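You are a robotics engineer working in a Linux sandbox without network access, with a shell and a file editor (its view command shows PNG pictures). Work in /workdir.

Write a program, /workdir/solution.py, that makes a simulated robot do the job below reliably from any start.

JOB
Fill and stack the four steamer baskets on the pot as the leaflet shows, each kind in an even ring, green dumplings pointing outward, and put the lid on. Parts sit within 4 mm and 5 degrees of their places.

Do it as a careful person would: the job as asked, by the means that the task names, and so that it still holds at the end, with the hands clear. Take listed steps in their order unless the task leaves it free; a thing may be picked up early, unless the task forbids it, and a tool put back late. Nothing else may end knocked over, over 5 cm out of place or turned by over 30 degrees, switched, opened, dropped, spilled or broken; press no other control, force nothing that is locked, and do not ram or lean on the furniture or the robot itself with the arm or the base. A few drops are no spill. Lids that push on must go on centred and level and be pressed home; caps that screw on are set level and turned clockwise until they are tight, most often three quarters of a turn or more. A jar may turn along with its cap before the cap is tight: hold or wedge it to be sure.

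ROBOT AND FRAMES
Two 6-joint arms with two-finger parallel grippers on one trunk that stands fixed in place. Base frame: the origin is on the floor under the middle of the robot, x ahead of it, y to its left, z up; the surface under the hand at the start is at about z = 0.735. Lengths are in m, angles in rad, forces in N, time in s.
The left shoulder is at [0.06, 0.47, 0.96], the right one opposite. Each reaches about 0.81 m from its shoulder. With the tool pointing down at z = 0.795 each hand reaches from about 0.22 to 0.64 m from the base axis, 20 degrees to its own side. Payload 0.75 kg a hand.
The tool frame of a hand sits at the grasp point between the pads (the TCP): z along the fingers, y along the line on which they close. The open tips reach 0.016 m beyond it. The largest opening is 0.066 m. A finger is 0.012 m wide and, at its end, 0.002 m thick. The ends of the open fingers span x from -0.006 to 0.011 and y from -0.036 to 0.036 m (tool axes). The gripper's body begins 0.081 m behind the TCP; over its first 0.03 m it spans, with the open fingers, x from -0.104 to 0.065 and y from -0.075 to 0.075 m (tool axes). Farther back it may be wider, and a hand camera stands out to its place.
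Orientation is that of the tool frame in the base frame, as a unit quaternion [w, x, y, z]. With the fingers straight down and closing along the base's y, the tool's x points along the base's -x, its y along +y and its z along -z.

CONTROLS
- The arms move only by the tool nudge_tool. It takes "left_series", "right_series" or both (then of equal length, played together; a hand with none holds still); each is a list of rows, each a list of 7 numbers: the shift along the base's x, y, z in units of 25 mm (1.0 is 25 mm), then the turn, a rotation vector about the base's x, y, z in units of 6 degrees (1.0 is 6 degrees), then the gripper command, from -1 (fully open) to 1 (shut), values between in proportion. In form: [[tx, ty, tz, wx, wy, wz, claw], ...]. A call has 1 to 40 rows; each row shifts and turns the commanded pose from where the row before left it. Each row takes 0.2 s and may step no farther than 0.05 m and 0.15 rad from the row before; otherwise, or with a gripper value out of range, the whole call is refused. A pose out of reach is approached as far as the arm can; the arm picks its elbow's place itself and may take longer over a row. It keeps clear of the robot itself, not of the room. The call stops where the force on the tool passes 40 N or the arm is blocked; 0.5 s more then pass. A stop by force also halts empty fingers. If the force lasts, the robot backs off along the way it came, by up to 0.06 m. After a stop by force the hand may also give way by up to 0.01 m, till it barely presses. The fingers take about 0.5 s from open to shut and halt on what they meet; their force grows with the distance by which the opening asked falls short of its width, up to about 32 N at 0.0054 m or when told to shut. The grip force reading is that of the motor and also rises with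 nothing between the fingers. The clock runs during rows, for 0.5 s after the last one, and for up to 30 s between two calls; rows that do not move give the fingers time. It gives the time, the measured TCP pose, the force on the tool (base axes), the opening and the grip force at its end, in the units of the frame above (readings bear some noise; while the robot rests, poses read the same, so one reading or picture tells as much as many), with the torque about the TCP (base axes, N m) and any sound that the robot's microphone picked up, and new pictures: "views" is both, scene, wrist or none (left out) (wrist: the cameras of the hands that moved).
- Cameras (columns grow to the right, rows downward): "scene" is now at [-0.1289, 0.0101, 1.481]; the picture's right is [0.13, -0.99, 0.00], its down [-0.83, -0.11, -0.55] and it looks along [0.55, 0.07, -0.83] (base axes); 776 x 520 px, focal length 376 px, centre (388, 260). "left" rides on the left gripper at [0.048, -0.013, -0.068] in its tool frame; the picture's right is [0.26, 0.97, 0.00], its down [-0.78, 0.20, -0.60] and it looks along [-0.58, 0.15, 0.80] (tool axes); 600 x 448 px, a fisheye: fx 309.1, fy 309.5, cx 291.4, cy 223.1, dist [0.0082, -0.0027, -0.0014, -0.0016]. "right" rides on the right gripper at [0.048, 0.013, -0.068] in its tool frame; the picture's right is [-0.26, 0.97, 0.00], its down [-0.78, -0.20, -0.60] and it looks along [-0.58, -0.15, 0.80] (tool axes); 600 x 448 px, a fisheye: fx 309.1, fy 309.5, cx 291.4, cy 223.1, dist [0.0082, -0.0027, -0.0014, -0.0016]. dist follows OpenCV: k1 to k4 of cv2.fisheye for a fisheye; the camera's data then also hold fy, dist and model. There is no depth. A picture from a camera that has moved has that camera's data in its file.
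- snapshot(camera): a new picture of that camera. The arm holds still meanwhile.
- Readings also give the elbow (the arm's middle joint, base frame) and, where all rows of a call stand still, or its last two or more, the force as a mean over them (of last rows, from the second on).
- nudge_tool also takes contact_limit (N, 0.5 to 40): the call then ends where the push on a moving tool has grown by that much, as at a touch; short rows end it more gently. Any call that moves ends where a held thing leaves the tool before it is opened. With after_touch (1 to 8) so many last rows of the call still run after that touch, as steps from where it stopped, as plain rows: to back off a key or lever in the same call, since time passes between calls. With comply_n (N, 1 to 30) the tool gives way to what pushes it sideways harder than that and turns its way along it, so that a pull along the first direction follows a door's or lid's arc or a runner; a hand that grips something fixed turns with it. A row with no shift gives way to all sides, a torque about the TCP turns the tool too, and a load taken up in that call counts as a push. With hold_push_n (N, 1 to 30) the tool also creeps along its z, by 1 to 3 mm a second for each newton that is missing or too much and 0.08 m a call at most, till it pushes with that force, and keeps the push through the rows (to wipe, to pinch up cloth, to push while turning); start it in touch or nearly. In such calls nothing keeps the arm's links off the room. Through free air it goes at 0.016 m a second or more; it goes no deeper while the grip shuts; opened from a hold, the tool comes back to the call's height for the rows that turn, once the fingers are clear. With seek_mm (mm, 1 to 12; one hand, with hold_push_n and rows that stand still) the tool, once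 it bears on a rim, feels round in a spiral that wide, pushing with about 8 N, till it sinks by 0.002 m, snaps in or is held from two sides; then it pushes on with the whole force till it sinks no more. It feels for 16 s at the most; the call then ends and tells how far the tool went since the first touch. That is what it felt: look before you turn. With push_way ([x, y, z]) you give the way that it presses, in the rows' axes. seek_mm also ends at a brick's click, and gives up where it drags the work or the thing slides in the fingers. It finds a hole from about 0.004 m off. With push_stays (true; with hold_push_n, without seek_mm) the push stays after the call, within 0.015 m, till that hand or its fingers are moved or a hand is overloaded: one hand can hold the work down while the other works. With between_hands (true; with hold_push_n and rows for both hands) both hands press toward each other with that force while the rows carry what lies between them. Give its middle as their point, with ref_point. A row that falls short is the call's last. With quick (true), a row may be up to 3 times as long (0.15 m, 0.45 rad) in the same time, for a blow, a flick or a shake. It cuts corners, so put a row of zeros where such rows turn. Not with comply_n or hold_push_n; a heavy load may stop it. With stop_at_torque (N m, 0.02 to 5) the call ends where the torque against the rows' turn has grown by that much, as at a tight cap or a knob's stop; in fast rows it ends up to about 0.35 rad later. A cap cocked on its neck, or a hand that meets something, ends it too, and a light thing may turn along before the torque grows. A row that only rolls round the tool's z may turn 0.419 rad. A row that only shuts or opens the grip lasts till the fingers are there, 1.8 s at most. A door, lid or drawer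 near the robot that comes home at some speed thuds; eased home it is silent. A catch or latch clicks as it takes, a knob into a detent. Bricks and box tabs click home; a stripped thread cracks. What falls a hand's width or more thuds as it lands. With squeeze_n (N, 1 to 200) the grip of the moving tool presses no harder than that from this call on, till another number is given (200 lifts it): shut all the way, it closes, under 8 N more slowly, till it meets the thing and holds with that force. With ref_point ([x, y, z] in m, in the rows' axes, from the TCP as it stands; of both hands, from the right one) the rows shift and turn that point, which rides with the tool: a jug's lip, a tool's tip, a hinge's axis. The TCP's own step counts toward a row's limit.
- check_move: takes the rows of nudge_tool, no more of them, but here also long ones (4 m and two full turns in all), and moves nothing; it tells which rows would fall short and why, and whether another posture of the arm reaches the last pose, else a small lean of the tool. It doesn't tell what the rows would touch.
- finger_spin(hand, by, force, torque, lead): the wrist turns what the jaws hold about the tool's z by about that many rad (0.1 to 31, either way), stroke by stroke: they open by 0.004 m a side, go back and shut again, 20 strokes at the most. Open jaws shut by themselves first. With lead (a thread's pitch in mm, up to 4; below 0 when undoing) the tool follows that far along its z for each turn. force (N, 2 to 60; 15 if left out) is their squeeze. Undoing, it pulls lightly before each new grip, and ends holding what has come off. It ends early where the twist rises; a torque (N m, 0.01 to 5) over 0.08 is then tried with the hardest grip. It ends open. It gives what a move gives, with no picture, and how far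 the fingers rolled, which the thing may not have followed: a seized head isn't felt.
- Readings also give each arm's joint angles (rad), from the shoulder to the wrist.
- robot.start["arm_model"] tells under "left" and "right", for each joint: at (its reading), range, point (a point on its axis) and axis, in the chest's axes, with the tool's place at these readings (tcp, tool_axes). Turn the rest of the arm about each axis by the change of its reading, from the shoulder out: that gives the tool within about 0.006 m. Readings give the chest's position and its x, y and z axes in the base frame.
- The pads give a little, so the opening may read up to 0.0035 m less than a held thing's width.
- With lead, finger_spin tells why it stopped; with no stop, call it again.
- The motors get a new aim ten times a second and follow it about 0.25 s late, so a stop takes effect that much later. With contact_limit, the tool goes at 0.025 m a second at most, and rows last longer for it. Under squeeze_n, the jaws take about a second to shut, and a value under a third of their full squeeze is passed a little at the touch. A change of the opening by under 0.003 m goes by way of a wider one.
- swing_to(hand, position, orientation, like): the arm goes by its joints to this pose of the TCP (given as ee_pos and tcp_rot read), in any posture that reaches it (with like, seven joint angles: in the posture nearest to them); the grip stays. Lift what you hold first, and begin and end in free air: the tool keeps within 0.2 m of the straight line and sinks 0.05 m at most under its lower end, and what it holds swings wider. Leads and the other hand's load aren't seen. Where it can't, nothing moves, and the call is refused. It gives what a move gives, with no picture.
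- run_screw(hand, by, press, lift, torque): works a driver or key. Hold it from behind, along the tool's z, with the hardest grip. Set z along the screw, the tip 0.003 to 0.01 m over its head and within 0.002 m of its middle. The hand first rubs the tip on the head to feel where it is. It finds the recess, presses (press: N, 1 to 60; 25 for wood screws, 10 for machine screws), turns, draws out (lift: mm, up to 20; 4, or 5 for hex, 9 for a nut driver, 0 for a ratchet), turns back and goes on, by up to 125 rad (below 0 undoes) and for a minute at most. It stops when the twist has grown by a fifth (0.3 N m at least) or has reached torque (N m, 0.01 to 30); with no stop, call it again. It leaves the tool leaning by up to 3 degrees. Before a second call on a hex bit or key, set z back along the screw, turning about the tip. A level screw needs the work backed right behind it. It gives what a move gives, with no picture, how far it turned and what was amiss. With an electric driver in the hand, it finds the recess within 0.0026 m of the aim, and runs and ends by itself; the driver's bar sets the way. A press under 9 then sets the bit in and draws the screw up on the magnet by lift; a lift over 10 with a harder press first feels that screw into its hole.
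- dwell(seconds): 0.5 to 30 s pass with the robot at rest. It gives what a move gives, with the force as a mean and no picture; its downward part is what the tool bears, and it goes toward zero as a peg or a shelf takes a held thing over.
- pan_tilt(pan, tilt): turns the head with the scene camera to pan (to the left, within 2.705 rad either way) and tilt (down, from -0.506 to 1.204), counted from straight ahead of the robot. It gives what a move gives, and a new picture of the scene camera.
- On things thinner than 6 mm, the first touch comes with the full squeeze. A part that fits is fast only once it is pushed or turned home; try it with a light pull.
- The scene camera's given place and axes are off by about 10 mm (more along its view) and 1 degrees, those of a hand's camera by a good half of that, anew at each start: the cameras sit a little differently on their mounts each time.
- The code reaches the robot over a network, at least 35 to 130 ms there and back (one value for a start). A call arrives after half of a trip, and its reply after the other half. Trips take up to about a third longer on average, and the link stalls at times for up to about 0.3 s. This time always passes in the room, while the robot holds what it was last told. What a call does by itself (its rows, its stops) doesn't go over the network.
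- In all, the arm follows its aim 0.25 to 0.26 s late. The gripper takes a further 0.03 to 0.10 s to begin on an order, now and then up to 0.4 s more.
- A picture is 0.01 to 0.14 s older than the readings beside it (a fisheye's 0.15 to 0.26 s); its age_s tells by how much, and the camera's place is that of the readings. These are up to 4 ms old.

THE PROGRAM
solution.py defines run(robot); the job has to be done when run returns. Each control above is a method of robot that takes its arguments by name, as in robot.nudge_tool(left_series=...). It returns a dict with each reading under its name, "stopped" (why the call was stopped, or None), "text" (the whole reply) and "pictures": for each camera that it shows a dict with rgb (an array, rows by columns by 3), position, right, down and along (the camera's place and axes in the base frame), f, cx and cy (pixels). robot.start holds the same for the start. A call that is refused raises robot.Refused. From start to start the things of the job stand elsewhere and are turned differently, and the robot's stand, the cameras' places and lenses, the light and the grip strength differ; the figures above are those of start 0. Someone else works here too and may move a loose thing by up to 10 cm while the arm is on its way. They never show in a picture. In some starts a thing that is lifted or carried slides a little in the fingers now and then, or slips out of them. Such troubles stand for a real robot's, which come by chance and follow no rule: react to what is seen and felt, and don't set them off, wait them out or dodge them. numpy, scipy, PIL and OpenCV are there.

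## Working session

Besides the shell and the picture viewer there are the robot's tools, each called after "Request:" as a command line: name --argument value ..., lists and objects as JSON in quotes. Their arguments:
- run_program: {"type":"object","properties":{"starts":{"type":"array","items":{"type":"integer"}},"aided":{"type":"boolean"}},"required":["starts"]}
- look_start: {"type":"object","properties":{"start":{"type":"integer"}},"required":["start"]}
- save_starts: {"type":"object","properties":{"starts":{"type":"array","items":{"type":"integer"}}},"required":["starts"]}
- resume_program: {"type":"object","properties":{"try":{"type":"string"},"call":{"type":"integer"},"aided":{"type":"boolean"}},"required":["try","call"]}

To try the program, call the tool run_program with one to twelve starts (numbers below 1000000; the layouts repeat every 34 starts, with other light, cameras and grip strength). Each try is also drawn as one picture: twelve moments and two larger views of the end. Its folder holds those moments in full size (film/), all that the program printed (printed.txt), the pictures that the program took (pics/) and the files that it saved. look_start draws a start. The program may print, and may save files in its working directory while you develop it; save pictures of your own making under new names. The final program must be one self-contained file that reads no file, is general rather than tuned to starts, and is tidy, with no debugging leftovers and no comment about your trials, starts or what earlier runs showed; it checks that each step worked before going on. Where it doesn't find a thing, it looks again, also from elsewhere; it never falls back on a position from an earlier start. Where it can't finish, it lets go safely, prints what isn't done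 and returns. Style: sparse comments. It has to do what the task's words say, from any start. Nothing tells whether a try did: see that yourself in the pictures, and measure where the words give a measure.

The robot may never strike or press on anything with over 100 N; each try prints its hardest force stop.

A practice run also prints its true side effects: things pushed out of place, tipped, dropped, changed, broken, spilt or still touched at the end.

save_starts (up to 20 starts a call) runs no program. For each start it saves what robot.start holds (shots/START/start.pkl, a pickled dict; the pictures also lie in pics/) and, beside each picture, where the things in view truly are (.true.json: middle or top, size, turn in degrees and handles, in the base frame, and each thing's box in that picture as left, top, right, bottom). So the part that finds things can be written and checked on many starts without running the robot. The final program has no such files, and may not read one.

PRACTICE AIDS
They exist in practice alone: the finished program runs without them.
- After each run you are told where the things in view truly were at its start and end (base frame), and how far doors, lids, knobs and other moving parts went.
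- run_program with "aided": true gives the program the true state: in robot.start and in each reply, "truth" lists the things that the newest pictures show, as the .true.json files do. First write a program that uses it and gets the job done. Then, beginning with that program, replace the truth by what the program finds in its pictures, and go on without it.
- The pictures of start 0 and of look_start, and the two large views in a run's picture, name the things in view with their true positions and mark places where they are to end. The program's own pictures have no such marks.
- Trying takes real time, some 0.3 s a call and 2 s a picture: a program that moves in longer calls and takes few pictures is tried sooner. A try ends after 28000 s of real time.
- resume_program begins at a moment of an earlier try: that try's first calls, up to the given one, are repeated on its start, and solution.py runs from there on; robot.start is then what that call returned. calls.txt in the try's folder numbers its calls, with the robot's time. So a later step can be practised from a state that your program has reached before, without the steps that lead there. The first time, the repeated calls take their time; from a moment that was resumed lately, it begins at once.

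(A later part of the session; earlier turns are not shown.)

```bash
cd /workdir; sed -n 520,720p src/f_job.py; cat src/e_room.py
```

```text
        def plan():
            options = []
            for yaw in yaws:
                R = level(yaw) @ arm.held.R.T
                pose = self.seat(vessel, host) - R @ arm.held.p, R
                swing = np.linalg.norm(rotvec(R @ arm.R.T))
                options.append((apart(pose[0], arm.shoulder) + 0.03 * swing, [raised(pose, 0.022), pose]))
            best = self.room.choose(arm, options, hand_points(arm.width + 0.016))
            if best is None:
                raise Mishap(f"there is no way to put the {vessel.kind} down")
            return best[1]

        self.go(arm, *arm.pulled_in(*raised(plan()[0], 0.018)))
        self.check_hold(arm, arm.view())
        if isinstance(host, Thing):
            self.check_host(host)
        above, pose = plan()
        arm.move(*self.room.route(arm, *above), raised(pose, FOOT + 0.002), pace=0.015, exact=True)
        arm.move(raised(pose, -0.001), pace=0.004)
        if arm.p[2] > pose[0][2] + FOOT + 0.005:
            raise Mishap(f"something is in the {vessel.kind}'s way")
        self.let_go(arm, arm.width + 0.016)
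        arm.move(arm.pulled_in(pose[0] + 0.045 * UP, pose[1]), pace=0.02)

    def check_host(self, host):
        """Makes sure that the vessel under the held one is still there."""
        arm, view = self.left, self.head.view()
        view.hide(arm.held.moved(arm.p, arm.R).body()[::3])
        view.hide(arm.p + hand_points(arm.width) @ arm.R.T)
        fit = refine([view], host, resting(host.kind), (3, 2, 2))
        if fit.seen > 0.15 and (fit.quality < 0.3 or apart(fit.thing.p, host.p) > 0.009):
            raise Mishap(f"the {host.kind} isn't where it was")
        if fit.seen > 0.15 and fit.quality > 0.7 and apart(fit.thing.p, host.p) > 0.004:
            host.p = at_height(fit.thing.p, host.p[2])

    def move_vessel(self, vessel, host, yaw=None):
        """Puts a basket or the lid on the host; on the stack it has to go home."""
        nested = isinstance(host, Thing)
        if nested and apart(vessel.p, host.p) > 0.1:
            self.look_down_on(host)
        self.pick_vessel(vessel, self.seat(vessel, host), YAWS[::3] if yaw is None else [yaw])
        self.put_vessel(host, YAWS if yaw is None else [yaw])
        self.look_down_on(vessel)
        if nested:
            height, tilt = (0.003, 0.025) if host in self.stack else (0.009, 0.12)
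            if abs(vessel.p[2] - self.seat(vessel, host)[2]) > height or vessel.tilt > tilt:
                raise Mishap(f"the {vessel.kind} doesn't sit in the {host.kind}")
            host.p = at_height(vessel.p, host.p[2])
        if yaw is not None and abs(wrap(vessel.yaw - yaw)) > 0.06:
            raise Mishap(f"the {vessel.kind} sits askew")

    def drag_pot(self, goal):
        """Draws the pot, which is too heavy to lift, over the mat to where the left arm can work above it."""
        arm, pot = self.left, self.pot
        if not arm.held:
            self.look_down_on(pot)
            if apart(pot.p, goal) < 0.012:
                return True
            options = []
            for angle in YAWS:
                for sense in (-1, 1):
                    for lean in (0, 0.06, 0.12, 0.18):
                        R = turn(lean * way(angle + np.pi / 2)) @ facing(angle + sense * np.pi / 2)
                        pose = gripping(pot.p + 0.076 * way(angle) - 0.014 * UP, R)
                        if abs(np.sin(angle - pot.yaw)) > 0.55:
                            cost = 5 * lean - way(angle) @ unit(goal - pot.p)
                            options.append((cost, [(pose[0] - 0.04 * R[:, 2], R), pose, (pose[0] + goal - pot.p, R)]))
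            plan = self.room.choose(arm, options, hand_points(WALL_OPENING), [pot])
            if plan is None:
                raise Mishap("the left hand can't get at the pot")
            arm.aim_fingers(WALL_OPENING)
            self.go(arm, *plan[1][0])
            self.descend(arm, *plan[1][:2])
            self.take(arm, pot)
        start = arm.held.moved(arm.p, arm.R)
        outline = np.vstack([0.076 * compass(24) - 0.06 * UP, 0.082 * compass(24) - 0.012 * UP] +
                            [np.array([(0.098, 0.022, -0.022), (0.098, -0.022, -0.022)]) * [end, 1, 1] for end in (-1, 1)])
        outline = outline @ start.R.T

        def cost(via):
            path = np.vstack([np.linspace(start.p, via, 12)[2:], np.linspace(via, goal, 12)])
            gaps = self.room.distances((path[:, None] + outline).reshape(-1, 3)).reshape(len(path), -1).min(1)
            return apart(start.p, via) + apart(via, goal) + 20 * np.maximum(0.015 - gaps, 0).mean()

        ticks = np.linspace(-0.5, 0.5, 11) * apart(start.p, goal)
        via = min(((start.p + goal) / 2 + (x, y, 0) for x in ticks for y in ticks), key=cost)
        p, R = arm.p, arm.R
        arm.move(*((at_height(p + point - start.p, p[2]), R) for point in (via, goal)), pace=0.012)
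        self.let_go(arm, WALL_OPENING)
        pot.p, pot.R = at_height(pot.p, MAT + HEIGHT["pot"]), level(pot.yaw)
        arm.move((arm.p - 0.05 * R[:, 2], R), pace=0.02)
        return False

    def make_room(self):
        """Clears a spot near the left arm and the mat between the arms, and brings the pot to that spot."""
        first = min(self.baskets, key=lambda basket: apart(basket.p, self.lid.p))
        spot = at_height(first.p, self.pot.p[2])
        hosts = [basket for basket in self.baskets if basket is not first and basket.tilt < 0.04]
        for vessel, order in ((first, self.pot.p), (self.lid, self.left.shoulder)):
            hosts.sort(key=lambda host: apart(host.p, order))
            host = next((host for host in hosts if self.vessel_plan(vessel, self.seat(vessel, host), YAWS[::3])), None)
            if host is None:
                raise GiveUp(f"there is no place to set the {vessel.kind} aside")
            self.persist(self.move_vessel, vessel, host)
            hosts.remove(host)

        def cost(p):
            ends = [p + end * 0.02 * self.pot.R[:, 0] for end in (-1, 1)]
            gap = min(apart(end, basket.p) for end in ends for basket in self.baskets) - 0.162
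            return apart(p, spot) + 5 * max(0.022 - gap, 0) + 5 * max(apart(p, self.left.shoulder) - 0.435, 0)

        ticks = np.arange(-0.06, 0.061, 0.005)
        goal = min((spot + (x, y, 0) for x in ticks for y in ticks), key=cost)
        for _ in range(4):
            if self.persist(self.drag_pot, goal):
                break
        if apart(self.pot.p, self.left.shoulder) > 0.46:
            raise GiveUp("the pot doesn't come within reach")
        self.persist(self.find_handles)

    def find_handles(self):
        """The baskets and the rings are set square to the pot's handles."""
        yaws = self.pot.yaw + np.r_[-0.3, 0, 0.3, np.pi - 0.3, np.pi, np.pi + 0.3]
        yaw, clearness = handle_angle(self.look_down_on(self.pot, yaws, 0.07), self.pot)
        if clearness < 0.35:
            self.park(self.left)
            yaw, clearness = handle_angle(self.head.view(), self.pot)
        if clearness > 0.35:
            self.pot.R = level(yaw)
        self.pot.R = level(wrap(self.pot.yaw + np.pi / 2, np.pi) - np.pi / 2)

    def add_basket(self):
        def covered(basket):
            return any(apart(other.p, basket.p) < 0.1 and other.p[2] > basket.p[2] + 0.008
                       for other in self.baskets + [self.lid])

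        if all(covered(basket) for basket in self.baskets):
            ticks = np.arange(-0.1, 0.26, 0.01)
            spots = [at_height(self.pot.p + (x, y + 0.1, 0), MAT + HEIGHT["lid"]) for x in ticks for y in ticks]

            def cost(p):
                gap = min(apart(p, thing.p) - 0.16 - 0.03 * (thing is self.pot) for thing in self.baskets + [self.pot])
                behind = 0.45 - abs(self.left.heading(p) - self.left.heading(self.pot.p))
                return apart(p, self.left.shoulder) + 20 * max(0.02 - gap, 0) + 2 * max(behind, 0) + \
                    20 * max(self.room.field.front + 0.09 - p[0], 0) + 20 * max(p[1] - self.pot.p[1] - 0.17, 0)

            self.persist(self.move_vessel, self.lid, min(spots, key=cost))
        basket = min((basket for basket in self.baskets if not covered(basket)),
                     key=lambda basket: self.left.heading(basket.p))
        self.persist(self.move_vessel, basket, self.stack[-1], self.pot.yaw)
        self.baskets.remove(basket)
        self.cover(basket)

    def cover(self, vessel):
        self.room.things = [thing for thing in self.room.things if thing not in self.filling]
        self.filling = []
        self.stack.append(vessel)

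    def put_lid_on(self):
        self.persist(self.move_vessel, self.lid, self.stack[-1])
        self.cover(self.lid)

    def steps(self):
        yield "finding the things", lambda: self.persist(self.survey, tries=3)
        yield "bringing the pot within reach", self.make_room
        for kind in FOOD:
            yield f"the basket for the {kind}s", self.add_basket
            yield f"the {kind}s", lambda kind=kind: self.fill(kind)
        yield "the lid", self.put_lid_on

    def withdraw(self):
        """Leaves the hands empty and clear, whatever has happened."""
        for _ in range(3):
            with suppress(*self.troubles):
                return self.recover()
        for arm in (self.left, self.right):
            if arm.held:
                with suppress(*self.troubles):
                    arm.play([(0, 0, -0.4, 0, 0, 0)] * 40, contact_limit=10)
                with suppress(*self.troubles):
                    self.let_go(arm, arm.width + 0.016)
            with suppress(*self.troubles):
                arm.play([(0, 0, 0.8, 0, 0, 0)] * 5)


def run(robot):
    job = Job(robot)
    steps = list(job.steps())
    for done, (_, step) in enumerate(steps):
        try:
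            step()
        except Exception as reason:
            print(f"Stopped ({reason}). Not done: " + ", ".join(name for name, _ in steps[done:]))
            break
    else:
        print("All four baskets are filled and stacked, and the lid is on.")
    job.withdraw()
# ---------------------------------------------------------------- keeping clear

def block(xs, ys, zs):
    return np.array([(x, y, z) for x in xs for y in ys for z in zs]) / 1000


HAND_BODY = np.vstack([block((-28, 0, 28), range(-78, 79, 26), (-78, -110, -140)),
                       block((-107, -80, -54), (-30, 0, 30), (-78, -110, -140)),
                       block((45, 68), (-33, -11, 11, 33), (-58, -81, -110, -140))])
LEAFLET_LEAN, LEAFLET_TOP, BOX_TOP = 0.5, 1.02, 0.81
WALLS = (-0.335, 1.055)  # the table's ends, counted from the right edge of the mat


def hand_points(width):
    depth = np.linspace(0, 0.09, 10)
    return np.vstack([HAND_BODY] + [
        np.c_[x, side * (width / 2 + y), 0.018 - depth] for side in (-1, 1)
        for x in (-0.0023 - 0.34 * np.minimum(depth, 0.072), 0.0075 + 0.21 * depth)
        for y in (0.09 * depth, 0.0011 + 0.42 * np.minimum(depth, 0.058))])


def tubes(thing):
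    """Upright tubes round a thing, as x, y, inner radius, outer radius and top."""
    along = thing.R[:, 0]
    parts = {
        "basket": [(0, 0.072, 0.08, 0.08 * np.sin(thing.tilt))],
        "pot": [(0, 0.072, 0.082, 0), (0.076, -1, 0.027, -0.012), (-0.076, -1, 0.027, -0.012)],
        "lid": [(0, -1, 0.08, 0.006), (0, -1, 0.05, 0.014), (0, -1, 0.015, KNOB_TOP)],
        "bun": [(0, -1, 0.023, 0.022), (0, -1, 0.017, 0.033)],
        "cone": [(0, -1, 0.0195, 0.018), (0, -1, 0.015, 0.034)],
        "dumpling": [(shift, -1, 0.0135, 0.027) for shift in (-0.012, 0, 0.012)],
        "purse": [(0, -1, 0.0175, 0.031)],
    }[thing.kind]
    return [(*(thing.p + shift * along)[:2], inner, outer, thing.p[2] + top) for shift, inner, outer, top in parts]


def outside(*gaps):
    """Signed distance from a body that is bounded by surfaces at these signed distances."""
    return np.linalg.norm(np.maximum(gaps, 0), axis=0) + np.minimum(np.max(gaps, 0), 0)


class Room:
    """What stands on the table, and the ways round it."""

    def __init__(self):
        self.things = []
        self.field = None

    def of_kind(self, *kinds):
        return [thing for thing in self.things if thing.kind in kinds]

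    def distances(self, points, skip=()):
        x, y, z = points.T
        gaps = [z - MAT + 0.008]
        if self.field:
            leaflet = (self.field.back - x) * np.cos(LEAFLET_LEAN) + (z - MAT) * np.sin(LEAFLET_LEAN)
            gaps += [outside(leaflet, y - self.field.left, z - LEAFLET_TOP),
                     outside(y - self.field.right + 0.008, z - BOX_TOP),
                     y - self.field.right - WALLS[0], self.field.right + WALLS[1] - y]
        shapes = [tube for thing in self.things if thing not in skip for tube in tubes(thing)]
        if shapes:
            cx, cy, inner, outer, top = np.array(shapes).T[:, :, None]
            radius = np.hypot(x - cx, y - cy)
            gaps += list(outside(np.maximum(radius - outer, inner - radius), z - top))
        return np.min(gaps, 0)

    def gap(self, arm, q, points, skip, p=None):
        """How far the points of the tool and the forearm stay from everything."""
        here, R, _, pivots = arm.hand(q)
        shift = 0 if p is None else p - here
        links = np.vstack([np.linspace(pivots[2], pivots[4], 8), np.linspace(pivots[4], here - 0.14 * R[:, 2], 3)])
        gaps = self.distances(np.vstack([links, here + points @ R.T]) + shift, skip)
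        return min(gaps[:len(links)].min() - 0.04, gaps[len(links):].min())

    def choose(self, arm, options, points, skip=()):
        """Of options (cost, poses, ...), the cheapest one whose poses are in reach and clear, or None."""
        best, least = None, np.inf
        for option in sorted(options, key=lambda option: option[0]):
            if option[0] >= least:
                break
            aims = [arm.joints(*pose) for pose in option[1]]
            if any(q is None for q in aims):
                continue
            gap = min(self.gap(arm, q, points, skip) for q in aims)
            cost = option[0] + 150 * max(0.01 - gap, 0) + 0.04 * abs(aims[0][5] - arm.q[5]) + \
                2 * max(abs(aims[-1][5]) - 2.8, 0) + 3 * max(0.35 - aims[-1][4], 0)
            if gap > 0.0005 and cost < least:
                best, least = option, cost
        return best

    def route(self, arm, p, R):
        """Poses that lead to this one, straight or over what is in the way."""
        points = hand_points(max(arm.width, arm.opening))
        if arm.held:
            body = arm.held.body()[::3]
            points = np.vstack([points, body, body + (0.006 if arm.held.kind in FOOD else 0.016) * UP])  # it may slide
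        goal = arm.joints(p, R)
        if goal is None:
            raise Mishap(f"a place is out of the {arm.side} arm's reach")
        wanted = min(0.018, self.gap(arm, arm.q, points, ()), self.gap(arm, goal, points, ())) - 0.002
        routes = [[(p, R)]] + [[arm.pulled_in(at_height(arm.p, z), arm.R), arm.pulled_in(at_height(p, z), R), (p, R)]
                               for z in np.arange(max(arm.p[2], p[2]), 1.2, 0.02)]
        best, widest = None, min(0.003, wanted)
        for poses in routes:
            stations = [(arm.p, arm.q)] + [(pose[0], arm.joints(*pose)) for pose in poses]
            if any(q is None for _, q in stations):
                continue
            gap = min(self.gap(arm, qa + (qb - qa) * share, points, (), a + (b - a) * share)
                      for (a, qa), (b, qb) in zip(stations, stations[1:])
                      for share in np.linspace(0, 1, int(np.linalg.norm(b - a) / 0.015 + np.abs(qb - qa).max() / 0.2) + 2))
            if gap >= wanted:
                return poses
            if gap > widest:
                best, widest = poses, gap
        if best is None:
            raise Mishap(f"the {arm.side} arm has no clear way")
        return best
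```

```bash
cd /workdir; cat src/a_geom.py; cat src/t_debug.py; cat build.py; cat tmp/ed.py
```

```text
"""Fills and stacks four steamer baskets on their pot and puts the lid on."""
from contextlib import suppress
from dataclasses import dataclass, field

import cv2
import numpy as np
from scipy.optimize import least_squares
from scipy.spatial.transform import Rotation

UP = np.array([0.0, 0.0, 1.0])
MAT = 0.747
OPEN = 0.066


class Mishap(Exception):
    """A step didn't work and may be tried again."""


class GiveUp(Exception):
    pass


# ---------------------------------------------------------------- geometry

def turn(vector):
    return cv2.Rodrigues(np.array(vector, float))[0]


def rotvec(matrix):
    return Rotation.from_matrix(matrix).as_rotvec()


def wrap(angle, period=2 * np.pi):
    return (angle + period / 2) % period - period / 2


def unit(v):
    return v / (np.linalg.norm(v, axis=-1, keepdims=True) + 1e-12)


def way(angle):
    return np.stack([np.cos(angle), np.sin(angle), np.zeros_like(angle)], -1)


def bearing(v):
    return np.arctan2(v[1], v[0])


def apart(a, b):
    return np.hypot(a[0] - b[0], a[1] - b[1])


def at_height(p, z):
    return np.array([p[0], p[1], z])


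def compass(count):
    return way(np.arange(count) * 2 * np.pi / count)


def facing(yaw, lean=0.0):
    """Fingers down and the camera looking along yaw; lean swings the tips that way."""
    return turn(yaw * UP) @ turn([0, -lean, 0]) @ np.diag([-1.0, 1.0, -1.0])




# ======== debugging tail
import os, pickle, time, traceback, functools
_LOG = []; _T = dict(t=0, calls=0, pics=0, depth=0, truth=None)
def _say(s): open('trace.txt', 'a').write('%6.0f c%d %s%s\n' % (_T['t'], _T['calls'], '  ' * _T['depth'], s))
def _f(x): return ' '.join('%.1f' % v for v in np.ravel(x))
def _d(a):
    if isinstance(a, Thing): return '%s(%s y%.1f t%.1f)' % (a.kind, _f(a.p * 1000), np.degrees(a.yaw), np.degrees(a.tilt))
    if isinstance(a, Arm): return a.side[0]
    if isinstance(a, View): return 'v%s' % getattr(a, 'no', '?')
    if isinstance(a, (list, tuple)) and len(a) < 6: return '[' + ','.join(map(_d, a)) + ']'
    if isinstance(a, np.ndarray): return _f(a * 1000) if a.size == 3 else '..'
    if isinstance(a, float): return '%.3f' % a
    return str(a)[:30] if not isinstance(a, (list, tuple)) else '[%d]' % len(a)
class _Robot:
    def __init__(s, r): s.r = r; s.start = r.start; s.Refused = r.Refused
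    def __getattr__(s, n):
        if n.startswith('__') or n == 'r': raise AttributeError(n)
        def call(**k):
            o = getattr(s.r, n)(**k); _T['calls'] += 1; _T['t'] = o.get('t', _T['t']); _T['reply'] = o
            if o.get('truth'): _T['truth'] = o['truth']; pickle.dump((_T['calls'], o['truth']), open('truth.pkl', 'ab'))
            if o.get('stopped') or 'sound' in str(o.get('text', '')).lower() or o.get('sound'): _say('!! %s | %s' % (o.get('stopped'), o.get('sound') or ''))
            for p in (o.get('pictures') or {}).values(): p['no'] = _T['calls']
            return o
        return call
    def __getstate__(s): return {'x': 1}
_vi = View.__init__
def _view_init(s, picture, pose=None): _vi(s, picture, pose); s.no = picture.get('no'); s.picture = picture
View.__init__ = _view_init
def _keep(v, things, tag):
    os.makedirs('dbg', exist_ok=True)
    pickle.dump(dict(pic=dict(v.picture, rgb=cv2.imencode('.png', v.rgb)[1]), pose=(v.eye, v.axes), hidden=cv2.imencode('.png', v.hidden.astype(np.uint8))[1], things=[(t.kind, t.p, t.R) for t in things]), open('dbg/%04d_%s.pkl' % (v.no, tag), 'wb'))
_refine = refine
def refine(views, guess, *a, **k):
    f = _refine(views, guess, *a, **k); _T['fit'] = f; _T['view'] = views[0]
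    import sys
    who = sys._getframe(1).f_code.co_name
    if who in ('spot', 'pick_vessel', 'place', 'check_hold', 'check_host') and len(views) == 1:
        _say('fit v%s %s q%.2f s%.2f d[%s] t%.1f' % (views[0].no, guess.kind, f.quality, f.seen, _f((f.thing.p - guess.p) * 1000), np.degrees(f.thing.tilt))); _keep(views[0], [guess, f.thing], who.strip('<>'))
    return f
def _wrap(cls, name):
    fn = getattr(cls, name)
    @functools.wraps(fn)
    def w(self, *a, **k):
        _say('%s %s' % (name, ' '.join(_d(x) for x in a))); _T['depth'] += 1
        try: r = fn(self, *a, **k)
        except Exception as e: _say('EXC %r' % e); raise
        finally: _T['depth'] -= 1
        if name == 'look_down_on': _say('  -> ' + _d(a[0])); _T['last'] = r
        if name == 'check_hold': h = a[0].held; _T['held'] = _T.get('hold' + a[0].side, h); _say('  -> %s rot[%s]' % (_f(h.p * 1000), _f(np.degrees(rotvec(h.R @ _T['held'].R.T)))) + ' was ' + _f(_T['held'].p * 1000))
        if name == 'find_handles': _say('  -> ' + _d(self.pot) + ' %.2f' % handle_angle(_T['last'], self.pot)[1])
        if name == 'take': _T['held'] = a[0].held; _T['hold' + a[0].side] = a[0].held; _say('  -> width %.1f force %.1f' % (a[0].width * 1000, _T['reply'][a[0].side + '_grip_force']))
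        if name == 'inspect':
            sl = self.slots(a[0]); _keep(_T['last'], self.filling + [self.stack[-1]], 'inspect')
            _say('  -> ' + ' | '.join('%s %.1f' % (_f((p.p - s.p) * 1000), np.degrees(wrap(p.yaw - s.yaw, np.pi))) for p in self.filling for s in [min(sl, key=lambda s: apart(s.p, p.p))]))
        if name == 'note_food': _keep(a[0][0], r, 'food'); _say('  -> ' + ' '.join('%s%d' % (k, sum(p.kind == k for p in r)) for k in FOOD))
        return r
    setattr(cls, name, w)
for _n in 'survey note_food look_down_on check_hold take let_go pick put_down inspect place pick_vessel put_vessel move_vessel drag_pot recover find_handles'.split():
    if hasattr(Job, _n): _wrap(Job, _n)
_move = Arm.move
_lead = Arm.lead
def _ld(self, *a):
    try: _lead(self, *a)
    finally: _T.setdefault('zs', []).append(self.p[2])
Arm.lead = _ld
def _mv(self, *poses, **k):
    c = _T['calls']; _T['zs'] = []
    try: return _move(self, *poses, **k)
    finally: _say('mv %s n%d to %s err[%s] rot%.1f F[%s] w%.1f q4,5,6[%s] calls%d %s' % (self.side[0], len(poses), _f(poses[-1][0] * 1000), _f((self.p - poses[-1][0]) * 1000), np.degrees(np.linalg.norm(rotvec(self.R @ poses[-1][1].T))), ' '.join('%.0f' % x for x in self.force), self.width * 1000, _f(self.q[3:]), _T['calls'] - c, _f((np.array(_T['zs']) - poses[-1][0][2]) * 1000) if len(_T['zs']) > 3 else ''))
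Arm.move = _mv
_ms = Arm.mean_squeeze
def _msq(self):
    r = _ms(self); _say('sq ask %.2f w %.1f f %.1f z %.1f' % (self.opening * 1000, self.width * 1000, r, self.p[2] * 1000)); return r
Arm.mean_squeeze = _msq
def _state(job):
    import io
    class P(pickle.Pickler):
        def persistent_id(s, o): return o.__name__ if isinstance(o, type) and o.__name__ in ('Job', 'Arm', 'Head', 'Room', 'Thing', 'Field', '_Robot') else 'view' if isinstance(o, View) else None
    b = io.BytesIO(); P(b).dump(job); return b.getvalue()
def run(robot):
    robot = _Robot(robot); cfg = CONFIG; first = 0
    if cfg.get('resume'):
        class U(pickle.Unpickler):
            def persistent_load(s, n): return None if n == 'view' else globals()[n]
        import io
        first, _T['calls'], blob = cfg['resume']; job = U(io.BytesIO(blob)).load()
        job.robot = job.left.robot = job.right.robot = job.head.robot = robot
    else: job = Job(robot)
    steps = list(job.steps())
    if cfg.get('exp'): return experiment(job)
    try:
        for done, (name, step) in enumerate(steps):
            if done < first: continue
            if done >= cfg.get('until', 99): break
            _say('==== %d %s' % (done, name)); pickle.dump((done, _T['calls'], _state(job)), open('state%d.pkl' % done, 'wb'))
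            step()
        else: print('DONE', round(_T['t']))
        pickle.dump((done, _T['calls'], _state(job)), open('state%d.pkl' % done, 'wb')) if done == cfg.get('until') else job.withdraw()
    except Exception as e:
        _say(traceback.format_exc()); print('FAILED at', name, repr(e))
import sys,glob,pickle
src=''.join(open(f).read() for f in sorted(glob.glob('/workdir/src/[a-s]_*.py')))
if sys.argv[1:]!=['final']:
    cfg={}
    for a in sys.argv[1:]:
        k,v=a.split('=')
        if k=='resume':
            r,n=v.split(':'); d=glob.glob(f'/workdir/runs/{r}')[0]; cfg[k]=pickle.load(open(f'{d}/state{n}.pkl','rb')); print('try',d.split('/')[-1],'call',cfg[k][1])
        else: cfg[k]=eval(v)
    src+='\nCONFIG = %r\n'%cfg+open('/workdir/src/t_debug.py').read()
open('/workdir/solution.py','w').write(src); compile(src,'s','exec')
def sub(f,a,b,n=1):
    f={'A':'src/c_arm.py','J':'src/f_job.py','E':'src/e_room.py','V':'src/b_vision.py','T':'src/t_debug.py','C':'src/d_calibrate.py','G':'src/a_geom.py'}.get(f,f)
    s=open(f).read(); assert s.count(a)>=1,(f,a); assert n==0 or s.count(a)==1,('many',f,a); open(f,'w').write(s.replace(a,b))
```

```bash
cd /workdir; cat src/b_vision.py
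```

```text
# ---------------------------------------------------------------- shapes

def lathe(profile):
    """Points on a round body, from (radius, height) pairs in mm."""
    return np.vstack([r * compass(36) + z * UP for r, z in profile]) / 1000


def dumpling_points():
    layers = [(13, 7, 0), (23.8, 12.8, 3), (25.3, 13.6, 7), (23.5, 12.8, 11), (21.7, 10.8, 15), (18.2, 8.5, 19)]
    body = [compass(36) * [length, width, 0] + z * UP for length, width, z in layers]
    crest = [(x * end, y, z) for x, z in ((8, 27.5), (15, 24.6), (20.6, 19.9)) for y in (-1.5, 1.5) for end in (-1, 1)]
    return np.vstack(body + crest) / 1000


@dataclass
class Food:
    count: int
    ring: float  # radius of the ring in the leaflet
    width: float
    points: np.ndarray
    colours: list  # weights on log RGB that are high on this kind and low around it
    signs: list  # weights on lightness, redness, yellowness and 1 that are all positive on this kind


FOOD = {
    "bun": Food(3, 0.0390, 0.045,
                lathe([(16, 0), (21.3, 3), (22.6, 8), (22.6, 13), (21.6, 19), (18.2, 25), (11.6, 30), (4, 33)]),
                [(0.8, 0.4, -0.2), (-1, 0, 1.2)], [(1, 0, 0, -0.05), (0, 0, -2, 0.75), (0, -2, 0, 0.6)]),
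    "cone": Food(4, 0.0418, 0.0385,
                 lathe([(16.8, 0), (18.7, 2), (19.2, 6), (18.6, 12), (16.4, 19), (13, 26), (9.2, 31), (2, 34)]),
                 [(-0.8, 1.2, -0.4)], [(0, 0, 1, -0.6), (0, 3, 0, 0)]),
    "dumpling": Food(4, 0.0397, 0.027, dumpling_points(), [(-1, 1.25, -0.25)], [(0, -2, 0, 0), (0, 0, 1, -0.15)]),
    "purse": Food(4, 0.0418, 0.034,
                  lathe([(12, 0), (16.1, 3), (17.1, 8), (16.5, 14), (15.5, 22), (17.1, 29.3), (8, 31)]),
                  [(0.8, -1.4, 0.6)], [(0, 1, -0.8, 0)]),
}
LIGHT = [(1 / 3, 1 / 3, 1 / 3)]
COLOURS = {"basket": [(1.0, 0.35, -0.35)], "lid": [(1.7, 0.6, -0.6)], "pot": LIGHT + [(-0.25, -0.25, -0.25)]}
# circles as (radius, height over the top edge, +1 if the lighter side is within)
CIRCLES = {
    "basket": [(0.0800, 0.0005, 1), (0.0720, -0.0005, -1)],
    "pot": [(0.0818, 0, 1), (0.0726, 0, -1)],
    "lid": [(0.0801, 0, 1)],
}
HEIGHT = {"basket": 0.055, "pot": 0.075, "lid": 0.022}
LID_SEAM = [(0.0724, 0, 1), (0.0741, 0, -1)]  # a thin dark line
KNOB_TOP = 0.031
KNOB = lathe([(12.4, 20), (13.2, 25), (11.5, 28)])
FLOOR = 0.043  # below a basket's rim
FOOT = 0.007  # how far a basket sinks into the one below

# corners of a finger in the tool frame, y counted outward from half the opening
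FINGER_TIP = np.array([(7.5, -.4, 16), (7.5, 1.1, 16), (-2.3, -.5, 16), (18.7, 23.8, -38.5), (-27.2, 6.2, -56)]) / 1000
FINGER_PARTS = [
    np.vstack([FINGER_TIP, np.array([(17, 5, -38), (-15, 22, -40)]) / 1000]),
    np.array([(x, y, z) for x, z in ((18, -38), (25, -44), (28, -52), (24, -64), (24, -75), (-21, -75), (-20, -56))
              for y in (4.5, 26.5)]) / 1000,
]


def silhouette(points, eye):
    middle = points.mean(0)
    ray = unit(middle - eye)
    across = unit(np.cross(ray, [0.3, 0.5, 0.8]))
    flat = (points - eye) @ np.array([across, np.cross(ray, across), ray]).T
    flat = 1000 * flat[:, :2] / flat[:, 2:]
    hull = cv2.convexHull(flat.astype(np.float32), returnPoints=False)[:, 0]
    hull = np.r_[hull, hull[0]]
    length = np.r_[0, np.cumsum(np.linalg.norm(np.diff(flat[hull], axis=0), axis=1))]
    stations = np.arange(64) * length[-1] / 64
    edge = np.stack([np.interp(stations, length, axis) for axis in points[hull].T], 1)
    return edge, unit(np.roll(edge, 1, 0) - np.roll(edge, -1, 0)), unit(edge - middle)


@dataclass(eq=False)
class Thing:
    """p is the middle of the foot for food and of the top edge for a vessel."""
    kind: str
    p: np.ndarray
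    R: np.ndarray = field(default_factory=lambda: np.eye(3))

    @property
    def yaw(self):
        return bearing(self.R[:, 0])

    @property
    def tilt(self):
        return np.arccos(np.clip(self.R[2, 2], -1, 1))

    @property
    def colours(self):
        return FOOD[self.kind].colours if self.kind in FOOD else COLOURS[self.kind]

    def moved(self, p, R):
        return Thing(self.kind, p + R @ self.p, R @ self.R)

    def seen_from(self, p, R):
        return Thing(self.kind, R.T @ (self.p - p), R.T @ self.R)

    def body(self):
        """Points on its surface."""
        if self.kind in FOOD:
            return FOOD[self.kind].points @ self.R.T + self.p
        return lathe([(80, 0), (80, -1000 * HEIGHT[self.kind]), (40, -1000 * HEIGHT[self.kind])]) @ self.R.T + self.p

    def outline(self, eye, fine=False):
        """Points and tangents of the edges seen from eye, with the direction to their darker side."""
        if self.kind in FOOD:
            return silhouette(self.body(), eye)
        near_lid = self.kind == "lid" and np.linalg.norm(eye - self.p) < 0.3
        out = compass(90) @ self.R.T
        parts = [(self.p + r * out + z * self.R[:, 2], np.cross(self.R[:, 2], out), sign * out)
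                 for r, z, sign in CIRCLES[self.kind] + (LID_SEAM if near_lid and fine else [])]
        if near_lid and not fine:
            edge, tangents, outward = silhouette(KNOB @ self.R.T + self.p, eye)
            parts.append((edge, tangents, -outward))
        return [np.vstack(part) for part in zip(*parts)]


# ---------------------------------------------------------------- pictures

def camera_axes(picture):
    return Rotation.from_matrix(np.array([picture["right"], picture["down"], picture["along"]]).T).as_matrix()


def sample(image, uv):
    flat = uv.reshape(-1, uv.shape[-2], 2).astype(np.float32)
    values = cv2.remap(image, flat, None, cv2.INTER_LINEAR, borderMode=cv2.BORDER_REPLICATE)
    return values.reshape(uv.shape[:-1] + image.shape[2:])


class View:
    def __init__(self, picture, pose=None):
        self.rgb = picture["rgb"]
        self.eye, self.axes = pose or (np.array(picture["position"]), camera_axes(picture))
        self.focal = np.array([picture["f"], picture.get("fy", picture["f"])])
        self.centre = np.array([picture["cx"], picture["cy"]])
        self.fisheye = picture.get("dist")
        self.smooth = cv2.GaussianBlur(self.rgb.astype(np.float32), (0, 0), 0.8) + 10
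        self.log = np.log(self.smooth)
        self.hidden = np.ones(self.rgb.shape[:2], np.float32)
        self.hidden[3:-3, 3:-3] = 0
        if self.fisheye is not None:
            v, u = np.indices(self.hidden.shape)
            self.hidden[np.hypot(u - self.centre[0], v - self.centre[1]) > 1.05 * self.focal[0]] = 1

    def project(self, points):
        q = (points - self.eye) @ self.axes
        if self.fisheye is None:
            return self.centre + self.focal * q[..., :2] / np.maximum(q[..., 2:], 1e-3)
        angle = np.arctan2(np.hypot(q[..., 0], q[..., 1]), q[..., 2])
        angle = angle * np.polyval(np.r_[self.fisheye[::-1], 1], np.minimum(angle ** 2, 2))
        return self.centre + self.focal * unit(q[..., :2]) * angle[..., None]

    def hide(self, corners, margin=3):
        """Marks the picture of a convex body as hidden."""
        share = np.linspace(0, 1, 7)[:, None, None, None]
        pixels = self.project((corners[:, None] * share + corners * (1 - share)).reshape(-1, 3))
        hull = cv2.convexHull(np.clip(pixels, -2000, 2000).round().astype(np.int32))
        cv2.fillConvexPoly(self.hidden, hull, 1)
        cv2.polylines(self.hidden, [hull], True, 1, 2 * margin)

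    def sees(self, points):
        return sample(self.hidden, self.project(points)) < 0.1

    def normals(self, points, tangents, outward, finest=0.0008):
        """Pixels of an outline, a step along its normal at each, and how many steps a shift of the point makes."""
        uv = self.project(points)
        slope = np.stack([self.project(points + step) - uv for step in 1e-5 * np.eye(3)], -1) / 1e-5
        normal = unit(np.einsum("nij,nj->ni", slope, tangents))[:, ::-1] * [1, -1]
        gain = np.einsum("ni,nij->nj", normal, slope)
        sign = np.sign((gain * outward).sum(1))[:, None]
        step = np.maximum(1, finest * np.linalg.norm(gain, axis=1, keepdims=True))
        return uv, normal * sign * step, gain * sign / step

    def edges(self, uv, normal, colours, reach):
        """Offset in steps and weight of the best edge along each normal."""
        steps = np.arange(-reach - 1, reach + 1.1, 0.5)
        line = uv[:, None] + normal[:, None] * steps[:, None]
        profile = sample(self.smooth, line)
        profile = profile / profile.mean(1, keepdims=True) @ np.array(colours).T
        fall = (profile[:, :-2] - profile[:, 2:]).max(2)
        steps, rows = steps[1:-1], np.arange(len(uv))
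        peak = (fall >= np.roll(fall, 1, 1)) & (fall >= np.roll(fall, -1, 1))
        merit = (np.minimum(fall, 0.15) + 0.2 * fall) * np.exp(-0.5 * (steps / reach) ** 2) * peak
        best = merit[:, 1:-1].argmax(1) + 1
        a, b, c = (fall[rows, best + k] for k in (-1, 0, 1))
        offset = steps[best] + 0.25 * np.clip((a - c) / np.minimum(a - 2 * b + c, -1e-6), -1, 1)
        visible = sample(self.hidden, np.stack([uv, uv + normal * offset[:, None]], 1)).max(1) < 0.1
        return offset, np.clip((b - 0.01) / 0.05, 0, 1) * peak[rows, best] * visible, visible

    def contrast(self, things, shifts, gap):
        """How well the outline of each thing meets edges after each shift."""
        log = cv2.GaussianBlur(self.log, (0, 0), gap * 0.7)
        scores = []
        for thing in things:
            points, tangents, outward = (part[::2] for part in thing.outline(self.eye))
            normal = self.normals(points, tangents, outward, 0)[1] * gap
            uv = self.project(points + shifts[:, None])
            fall = ((sample(log, uv - normal) - sample(log, uv + normal)) @ np.array(thing.colours).T).max(2)
            seen = 1 - sample(self.hidden, uv)
            scores.append((np.tanh(fall / 0.2) * seen).sum(1) / np.maximum(seen.sum(1), 0.6 * len(points)))
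        return np.array(scores)


@dataclass
class Fit:
    thing: Thing
    quality: float  # share of the visible outline that lies on an edge
    seen: float  # visible share of the outline
    spread: np.ndarray  # covariance of the shift and the turn

    @property
    def good(self):
        return self.quality > 0.55 and self.seen > 0.3


def refine(views, guess, freedom, reaches=(8, 5, 3, 2, 2)):
    """Fits a thing's outline to the edges in the views; freedom is the spread of its shift and turn."""
    freedom = np.diag(freedom) if np.ndim(freedom) == 1 else freedom
    x = np.zeros(freedom.shape[1])
    thing = guess
    for reach in reaches:
        parts = []
        for view in views:
            points, tangents, outward = thing.outline(view.eye, reach <= 3)
            uv, normal, gain = view.normals(points, tangents, outward)
            parts.append((np.c_[gain, np.cross(points - thing.p, gain)] @ freedom,
                          *view.edges(uv, normal, thing.colours, reach)))
        J, offset, strength, visible = (np.concatenate(part) for part in zip(*parts))
        step = np.zeros(len(x))
        for scale in (1, 0.7, 0.5, 0.5, 0.5):
            weight = 0.5 * strength / (1 + ((offset - J @ step) / (scale * reach)) ** 2) ** 2
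            H = (J.T * weight) @ J + np.eye(len(x))
            step = np.linalg.solve(H, (J.T * weight) @ offset - x)
        x = x + step
        change = freedom @ x
        thing = Thing(guess.kind, guess.p + change[:3], turn(change[3:]) @ guess.R)
    hits = (strength * (np.abs(offset - J @ step) < 1.3)).sum()
    return Fit(thing, hits / max(visible.sum(), 1), visible.sum() * len(views) / len(visible),
               freedom @ np.linalg.inv(H) @ freedom.T)


def resting(kind, height=0.001, tilt=0.0):
    return np.array([0.03, 0.03, height, tilt, tilt, 0.5 * (kind == "dumpling")])


def search(view, guess, radius, freedom):
    """Finds a thing within radius of the guess, at about its height."""
    scale = view.focal[0] / np.linalg.norm(guess.p - view.eye)
    pitch = max(0.002, 2.0 / scale, radius / 25)
    ticks = np.arange(-radius, radius + pitch / 2, pitch)
    shifts = np.array([(x, y, 0) for x in ticks for y in ticks if np.hypot(x, y) <= radius])
    yaws = np.arange(8) * np.pi / 8 if guess.kind == "dumpling" else [0]
    turned = [Thing(guess.kind, guess.p, turn(yaw * UP) @ guess.R) for yaw in yaws]
    scores = view.contrast(turned, shifts, np.clip(0.8 * pitch * scale, 1.5, 4))
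    scores -= 0.1 * np.linalg.norm(shifts, axis=1) / radius
    fits = []
    for _ in range(3):
        k, best = np.unravel_index(scores.argmax(), scores.shape)
        fits.append(refine([view], Thing(guess.kind, guess.p + shifts[best], turned[k].R), freedom))
        if fits[-1].quality > 0.8 and fits[-1].good:
            break
        scores[:, np.linalg.norm(shifts - shifts[best], axis=1) < 3 * pitch] = -1
    return max(fits, key=lambda fit: fit.quality * min(fit.seen, 0.6))


def finger(corners, side, width):
    return (corners + [0, width / 2, 0]) * [1, side, 1]


def finger_edges(width):
    inner, outer, back, knee, root = FINGER_TIP
    points, tangents, outward = [], [], []
    for side in (-1, 1):
        for a, b, shares, out in ((outer, knee, np.linspace(0.04, 0.7, 20), (1, 0.5, 0.5)),
                                  (inner, back, np.linspace(0.25, 0.75, 6), (0, -1, 1)),
                                  (back, root, np.linspace(0.04, 0.6, 20), (-1, -1, 0.3))):
            points.append(finger(a + (b - a) * shares[:, None], side, width))
            tangents.append(np.tile(unit(b - a) * [1, side, 1], (len(shares), 1)))
            outward.append(np.tile(np.array(out) * [1, side, 1], (len(shares), 1)))
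    return np.vstack(points), np.vstack(tangents), np.vstack(outward)


def locate_eye(pictures, eye, axes, width):
    """Where a hand's camera sits in the tool frame, from the dark fingers that are the same in all pictures."""
    brightest = np.max([picture["rgb"] for picture in pictures], 0)
    view = View(dict(pictures[0], rgb=brightest), (eye, axes))
    points, tangents, outward = finger_edges(width)
    normal = view.normals(points, tangents, outward, 0)[1]
    light = cv2.GaussianBlur(view.log.mean(2), (0, 0), 2)
    ticks = np.arange(-0.022, 0.0221, 0.002)
    shifts = np.stack(np.meshgrid(ticks, ticks, ticks), -1).reshape(-1, 3)
    uv = view.project(points - shifts[:, None])
    score = np.tanh(2 * (sample(light, uv + 5 * normal) - sample(light, uv - 5 * normal))).sum(1)
    view.eye = eye + shifts[score.argmax()]
    twist, stiffness = np.zeros(3), 150
    for reach in (8, 6, 4, 2, 2):
        uv, normal, gain = view.normals(points, tangents, outward, 0)
        offset, weight, _ = view.edges(uv, normal, -np.array(LIGHT), reach)
        root = np.sqrt(weight / (1 + (offset / reach * 2) ** 2))
        J = -np.c_[gain, np.cross(points - view.eye, gain)] * root[:, None]
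        step = np.linalg.lstsq(np.vstack([J, stiffness * np.eye(6)[3:]]), np.r_[offset * root, -stiffness * twist],
                               rcond=None)[0]
        twist += step[3:]
        view.eye, view.axes = view.eye + step[:3], turn(twist) @ axes
    return view.eye, view.axes, np.mean(weight * (np.abs(offset) < 1.5))


# ---------------------------------------------------------------- finding things

CELL = 0.0025
GRID = np.stack(np.meshgrid(np.arange(0.15, 0.85, CELL), np.arange(-0.6, 0.8, CELL), [0.0], indexing="ij"), -1)[:, :, 0]
WARMTH = np.array([1, 0, -1.0])
RIM_OVER_MAT = np.array([0.5, 0.29, -0.1])


def cells_near(p, radius):
    return np.hypot(GRID[..., 0] - p[0], GRID[..., 1] - p[1]) < radius


def from_above(view, z):
    uv = view.project(GRID + z * UP)
    return sample(view.log, uv), 1 - sample(view.hidden, uv)


def ring_scores(view, kind, z):
    """For each cell, how well a level vessel with its top edge at z fits there."""
    log, seen = from_above(view, z)
    image = (log @ np.array(Thing(kind, UP).colours[0])).astype(np.float32)
    slope = np.stack(np.gradient(image), -1)
    slope *= (seen / np.sqrt((slope ** 2).sum(2) + 0.03 ** 2))[..., None]
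    offsets = np.stack(np.indices((81, 81)), -1) * CELL - 40 * CELL
    radius = np.linalg.norm(offsets, axis=2)
    band = sum(sign * np.exp(-0.5 * ((radius - r) / 0.0018) ** 2) for r, _, sign in CIRCLES[kind])
    kernel = -unit(offsets) * (band / np.abs(band).sum())[..., None]
    return sum(cv2.filter2D(slope[..., k], -1, kernel[..., k], borderType=cv2.BORDER_CONSTANT) for k in (0, 1))


def disc_colour(view, centre, inner, outer, percentile=50):
    points = centre + np.linspace(inner, outer, 6)[:, None, None] * compass(24)
    seen = view.sees(points)
    return np.percentile(sample(view.log, view.project(points))[seen], percentile, 0) if seen.any() else np.full(3, np.nan)


def looks_right(view, vessel):
    """The pot isn't wooden, and only the lid has a dark knob."""
    inside, rim = disc_colour(view, vessel.p, 0.03, 0.065), disc_colour(view, vessel.p, 0.0745, 0.0775)
    knob = (inside - disc_colour(view, vessel.p + KNOB_TOP * UP, 0, 0.007, 75))[1] > 0.32
    return ((inside + rim) @ WARMTH > 0.6) != (vessel.kind == "pot") and knob == (vessel.kind == "lid")


def distinct(fits, spacing):
    """The things of the best fits that keep their distance from each other, the best first."""
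    kept = []
    for fit in sorted(fits, key=lambda fit: -fit.quality * min(fit.seen, 0.7)):
        if all(apart(fit.thing.p, other.p) > spacing for other in kept):
            kept.append(fit.thing)
    return kept


def find_vessels(views, kind, z=None, least=0.6):
    z = MAT + HEIGHT[kind] if z is None else z
    fits = []
    for view in views:
        scores = ring_scores(view, kind, z)
        for _ in range(10):
            cell = np.unravel_index(scores.argmax(), scores.shape)
            if scores[cell] < 0.15:
                break
            guess = Thing(kind, GRID[cell] + z * UP)
            scores[cells_near(GRID[cell], 0.04)] = 0
            fit = max(refine([view], guess, resting(kind, 0.008, 0.04), (3, 2, 2)),
                      refine([view], guess, resting(kind, 0.012, 0.12), (8, 6, 4, 3, 2, 2)), key=lambda f: f.quality)
            if fit.quality > least and fit.seen > 0.5 and abs(fit.thing.p[2] - z) < 0.03 and looks_right(view, fit.thing):
                fits.append(fit)
    return distinct(fits, 0.14)


def slat_angle(view, basket):
    """The direction of a basket's slats, and how clearly they show (0 to 1)."""
    ticks = np.arange(-0.045, 0.0451, 0.001)
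    flat = np.stack(np.meshgrid(ticks, ticks, [-FLOOR], indexing="ij"), -1)[:, :, 0]
    points = flat @ basket.R.T + basket.p
    at_rim = points + (view.eye - points) * FLOOR / ((view.eye - basket.p) @ basket.R[:, 2] + FLOOR)
    plain = view.sees(points) & (np.linalg.norm(at_rim - basket.p, axis=2) < 0.068)
    dx, dy = np.gradient(cv2.GaussianBlur(sample(view.log, view.project(points))[..., 0], (0, 0), 1))
    squares = (dx + 1j * dy) ** 2 * cv2.erode(plain.astype(np.uint8), np.ones((5, 5)))
    return basket.yaw + np.angle(squares.sum()) / 2 + np.pi / 2, abs(squares.sum()) / (np.abs(squares).sum() + 0.5)


def lacing(views, basket, yaw):
    """How much the outer wall looks laced at yaw and at a third of a turn either way."""
    total = 0.0
    for view in views:
        for angle in yaw + np.arange(3) * 2 * np.pi / 3:
            wall = basket.p + 0.08 * way(angle + np.radians(np.arange(-12, 12.1, 0.5)))
            wall = wall - np.linspace(0.008, 0.035, 10)[:, None, None] * UP
            if unit(view.eye - wall[5, 24]) @ way(angle) > 0.2 and view.sees(wall).all():
                shade = np.median(sample(view.log, view.project(wall))[..., 0], 0)
                dip = np.minimum(shade[:-10], shade[10:]) - shade[5:-5]
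                total += np.clip(np.minimum(dip[:-16], dip[16:]).max(), 0, 0.1)
    return total


def handle_angle(view, pot):
    """The direction of the line through the pot's handles, and how clearly they show."""
    bar = [(0.094, y, -0.019) for y in np.linspace(-0.016, 0.016, 7)]
    legs = [(x, y, -0.019) for x in np.linspace(0.083, 0.091, 4) for y in (-0.021, 0.021)]
    handle = np.array(bar + legs)
    across = np.array([(0.005, 0, 0)] * len(bar) + [(0, 0.005, 0)] * len(legs))
    yaws = np.radians(np.arange(0, 360, 0.5))
    turns = np.array([turn(yaw * UP).T for yaw in yaws])
    middle, a, b = (sample(view.log, view.project((handle + k * across) @ turns + pot.p)).mean(2) for k in (0, 1, -1))
    points = handle @ turns
    at_rim = points + (view.eye - pot.p - points) * 0.019 / (view.eye[2] - pot.p[2] + 0.019)
    plain = view.sees(points + pot.p) & (np.linalg.norm(at_rim, axis=2) > 0.084)
    dark = (np.tanh(5 * np.maximum(np.minimum(a, b) - middle, 0)) * plain).mean(1)
    score = dark + np.roll(dark, len(yaws) // 2)
    return yaws[score.argmax()], score.max()


@dataclass
class Field:
    """The part of the mat with the food, between the box at its right and the leaflet at its back."""
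    front: float
    back: float
    right: float
    left: float  # of the leaflet

    @property
    def cells(self):
        x, y = GRID[..., 0], GRID[..., 1]
        return (x > self.front - 0.035) & ((x < self.back) | (y > self.left)) & (y > self.right - 0.015)


def find_field(view, lid, pot):
    log = from_above(view, MAT)[0]
    x, y = GRID[:, 0, 0], GRID[0, :, 1]
    rows, columns = (x > lid.p[0] - 0.04) & (x < pot.p[0]), (y < pot.p[1] - 0.14) & (y > pot.p[1] - 0.36)
    off = log - np.median(log[rows][:, columns].reshape(-1, 3), 0)
    grey = np.abs(off - off.mean(2, keepdims=True)).max(2) < 0.1
    mat, paper = grey & (np.abs(off.mean(2)) < 0.42), grey & (off.mean(2) > 0.2)

    def edge(share, ticks):
        outside = np.convolve(share < 0.25, np.ones(3), "valid") == 3
        return ticks[outside.argmax() if outside.any() else -1]

    near, beside = x < x[rows].mean(), y < y[columns].mean()
    white = np.pad(paper[:, columns].mean(1), 30, mode="edge")
    rise = np.convolve(white, np.r_[np.linspace(0.3, 1, 30), 0, -np.linspace(1, 0.3, 30)], "valid")
    back = x[~near][rise[~near].argmax()]
    sheet = paper[(x > back) & (x < back + 0.15)].mean(0)
    return Field(edge(mat[near][:, columns].mean(1)[::-1], x[near][::-1]), back,
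                 edge(mat[rows][:, beside].mean(0)[::-1], y[beside][::-1]), edge(sheet[~beside], y[~beside]))


def likeness(kind, off):
    """How much colours, counted from that of the mat, look like this kind of food."""
    traits = np.stack([off.mean(-1), off[..., 0] - off[..., 1], off[..., 1] - off[..., 2], np.ones(off.shape[:-1])], -1)
    return np.clip((traits @ np.array(FOOD[kind].signs).T).min(-1), -0.05, 0.5)


def find_food(view, kind, allowed, z=MAT, ground=None):
    """The pieces of a kind that stand on the allowed cells at height z."""
    log, seen = from_above(view, z + 0.016)
    if not (allowed & (seen > 0.5)).any():
        return []
    level = likeness(kind, log - (np.median(log[allowed & (seen > 0.5)], 0) if ground is None else ground))
    level = cv2.GaussianBlur(np.nan_to_num(level * seen).astype(np.float32), (0, 0), 0.006 / CELL) * allowed
    fits = []
    for _ in range(FOOD[kind].count + 8):
        cell = np.unravel_index(level.argmax(), level.shape)
        if level[cell] < 0.14:
            break
        near = cells_near(GRID[cell], 0.03)
        middle = np.average(GRID[near], 0, np.maximum(level[near] - 0.7 * level[cell], 0))
        level[near] = 0
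        fit = search(view, Thing(kind, middle + z * UP), 0.012, resting(kind, 0.01))
        if fit.good and allowed[cells_near(fit.thing.p, 0.008)].all():
            fits.append(fit)
    return distinct(fits, 0.02)
```

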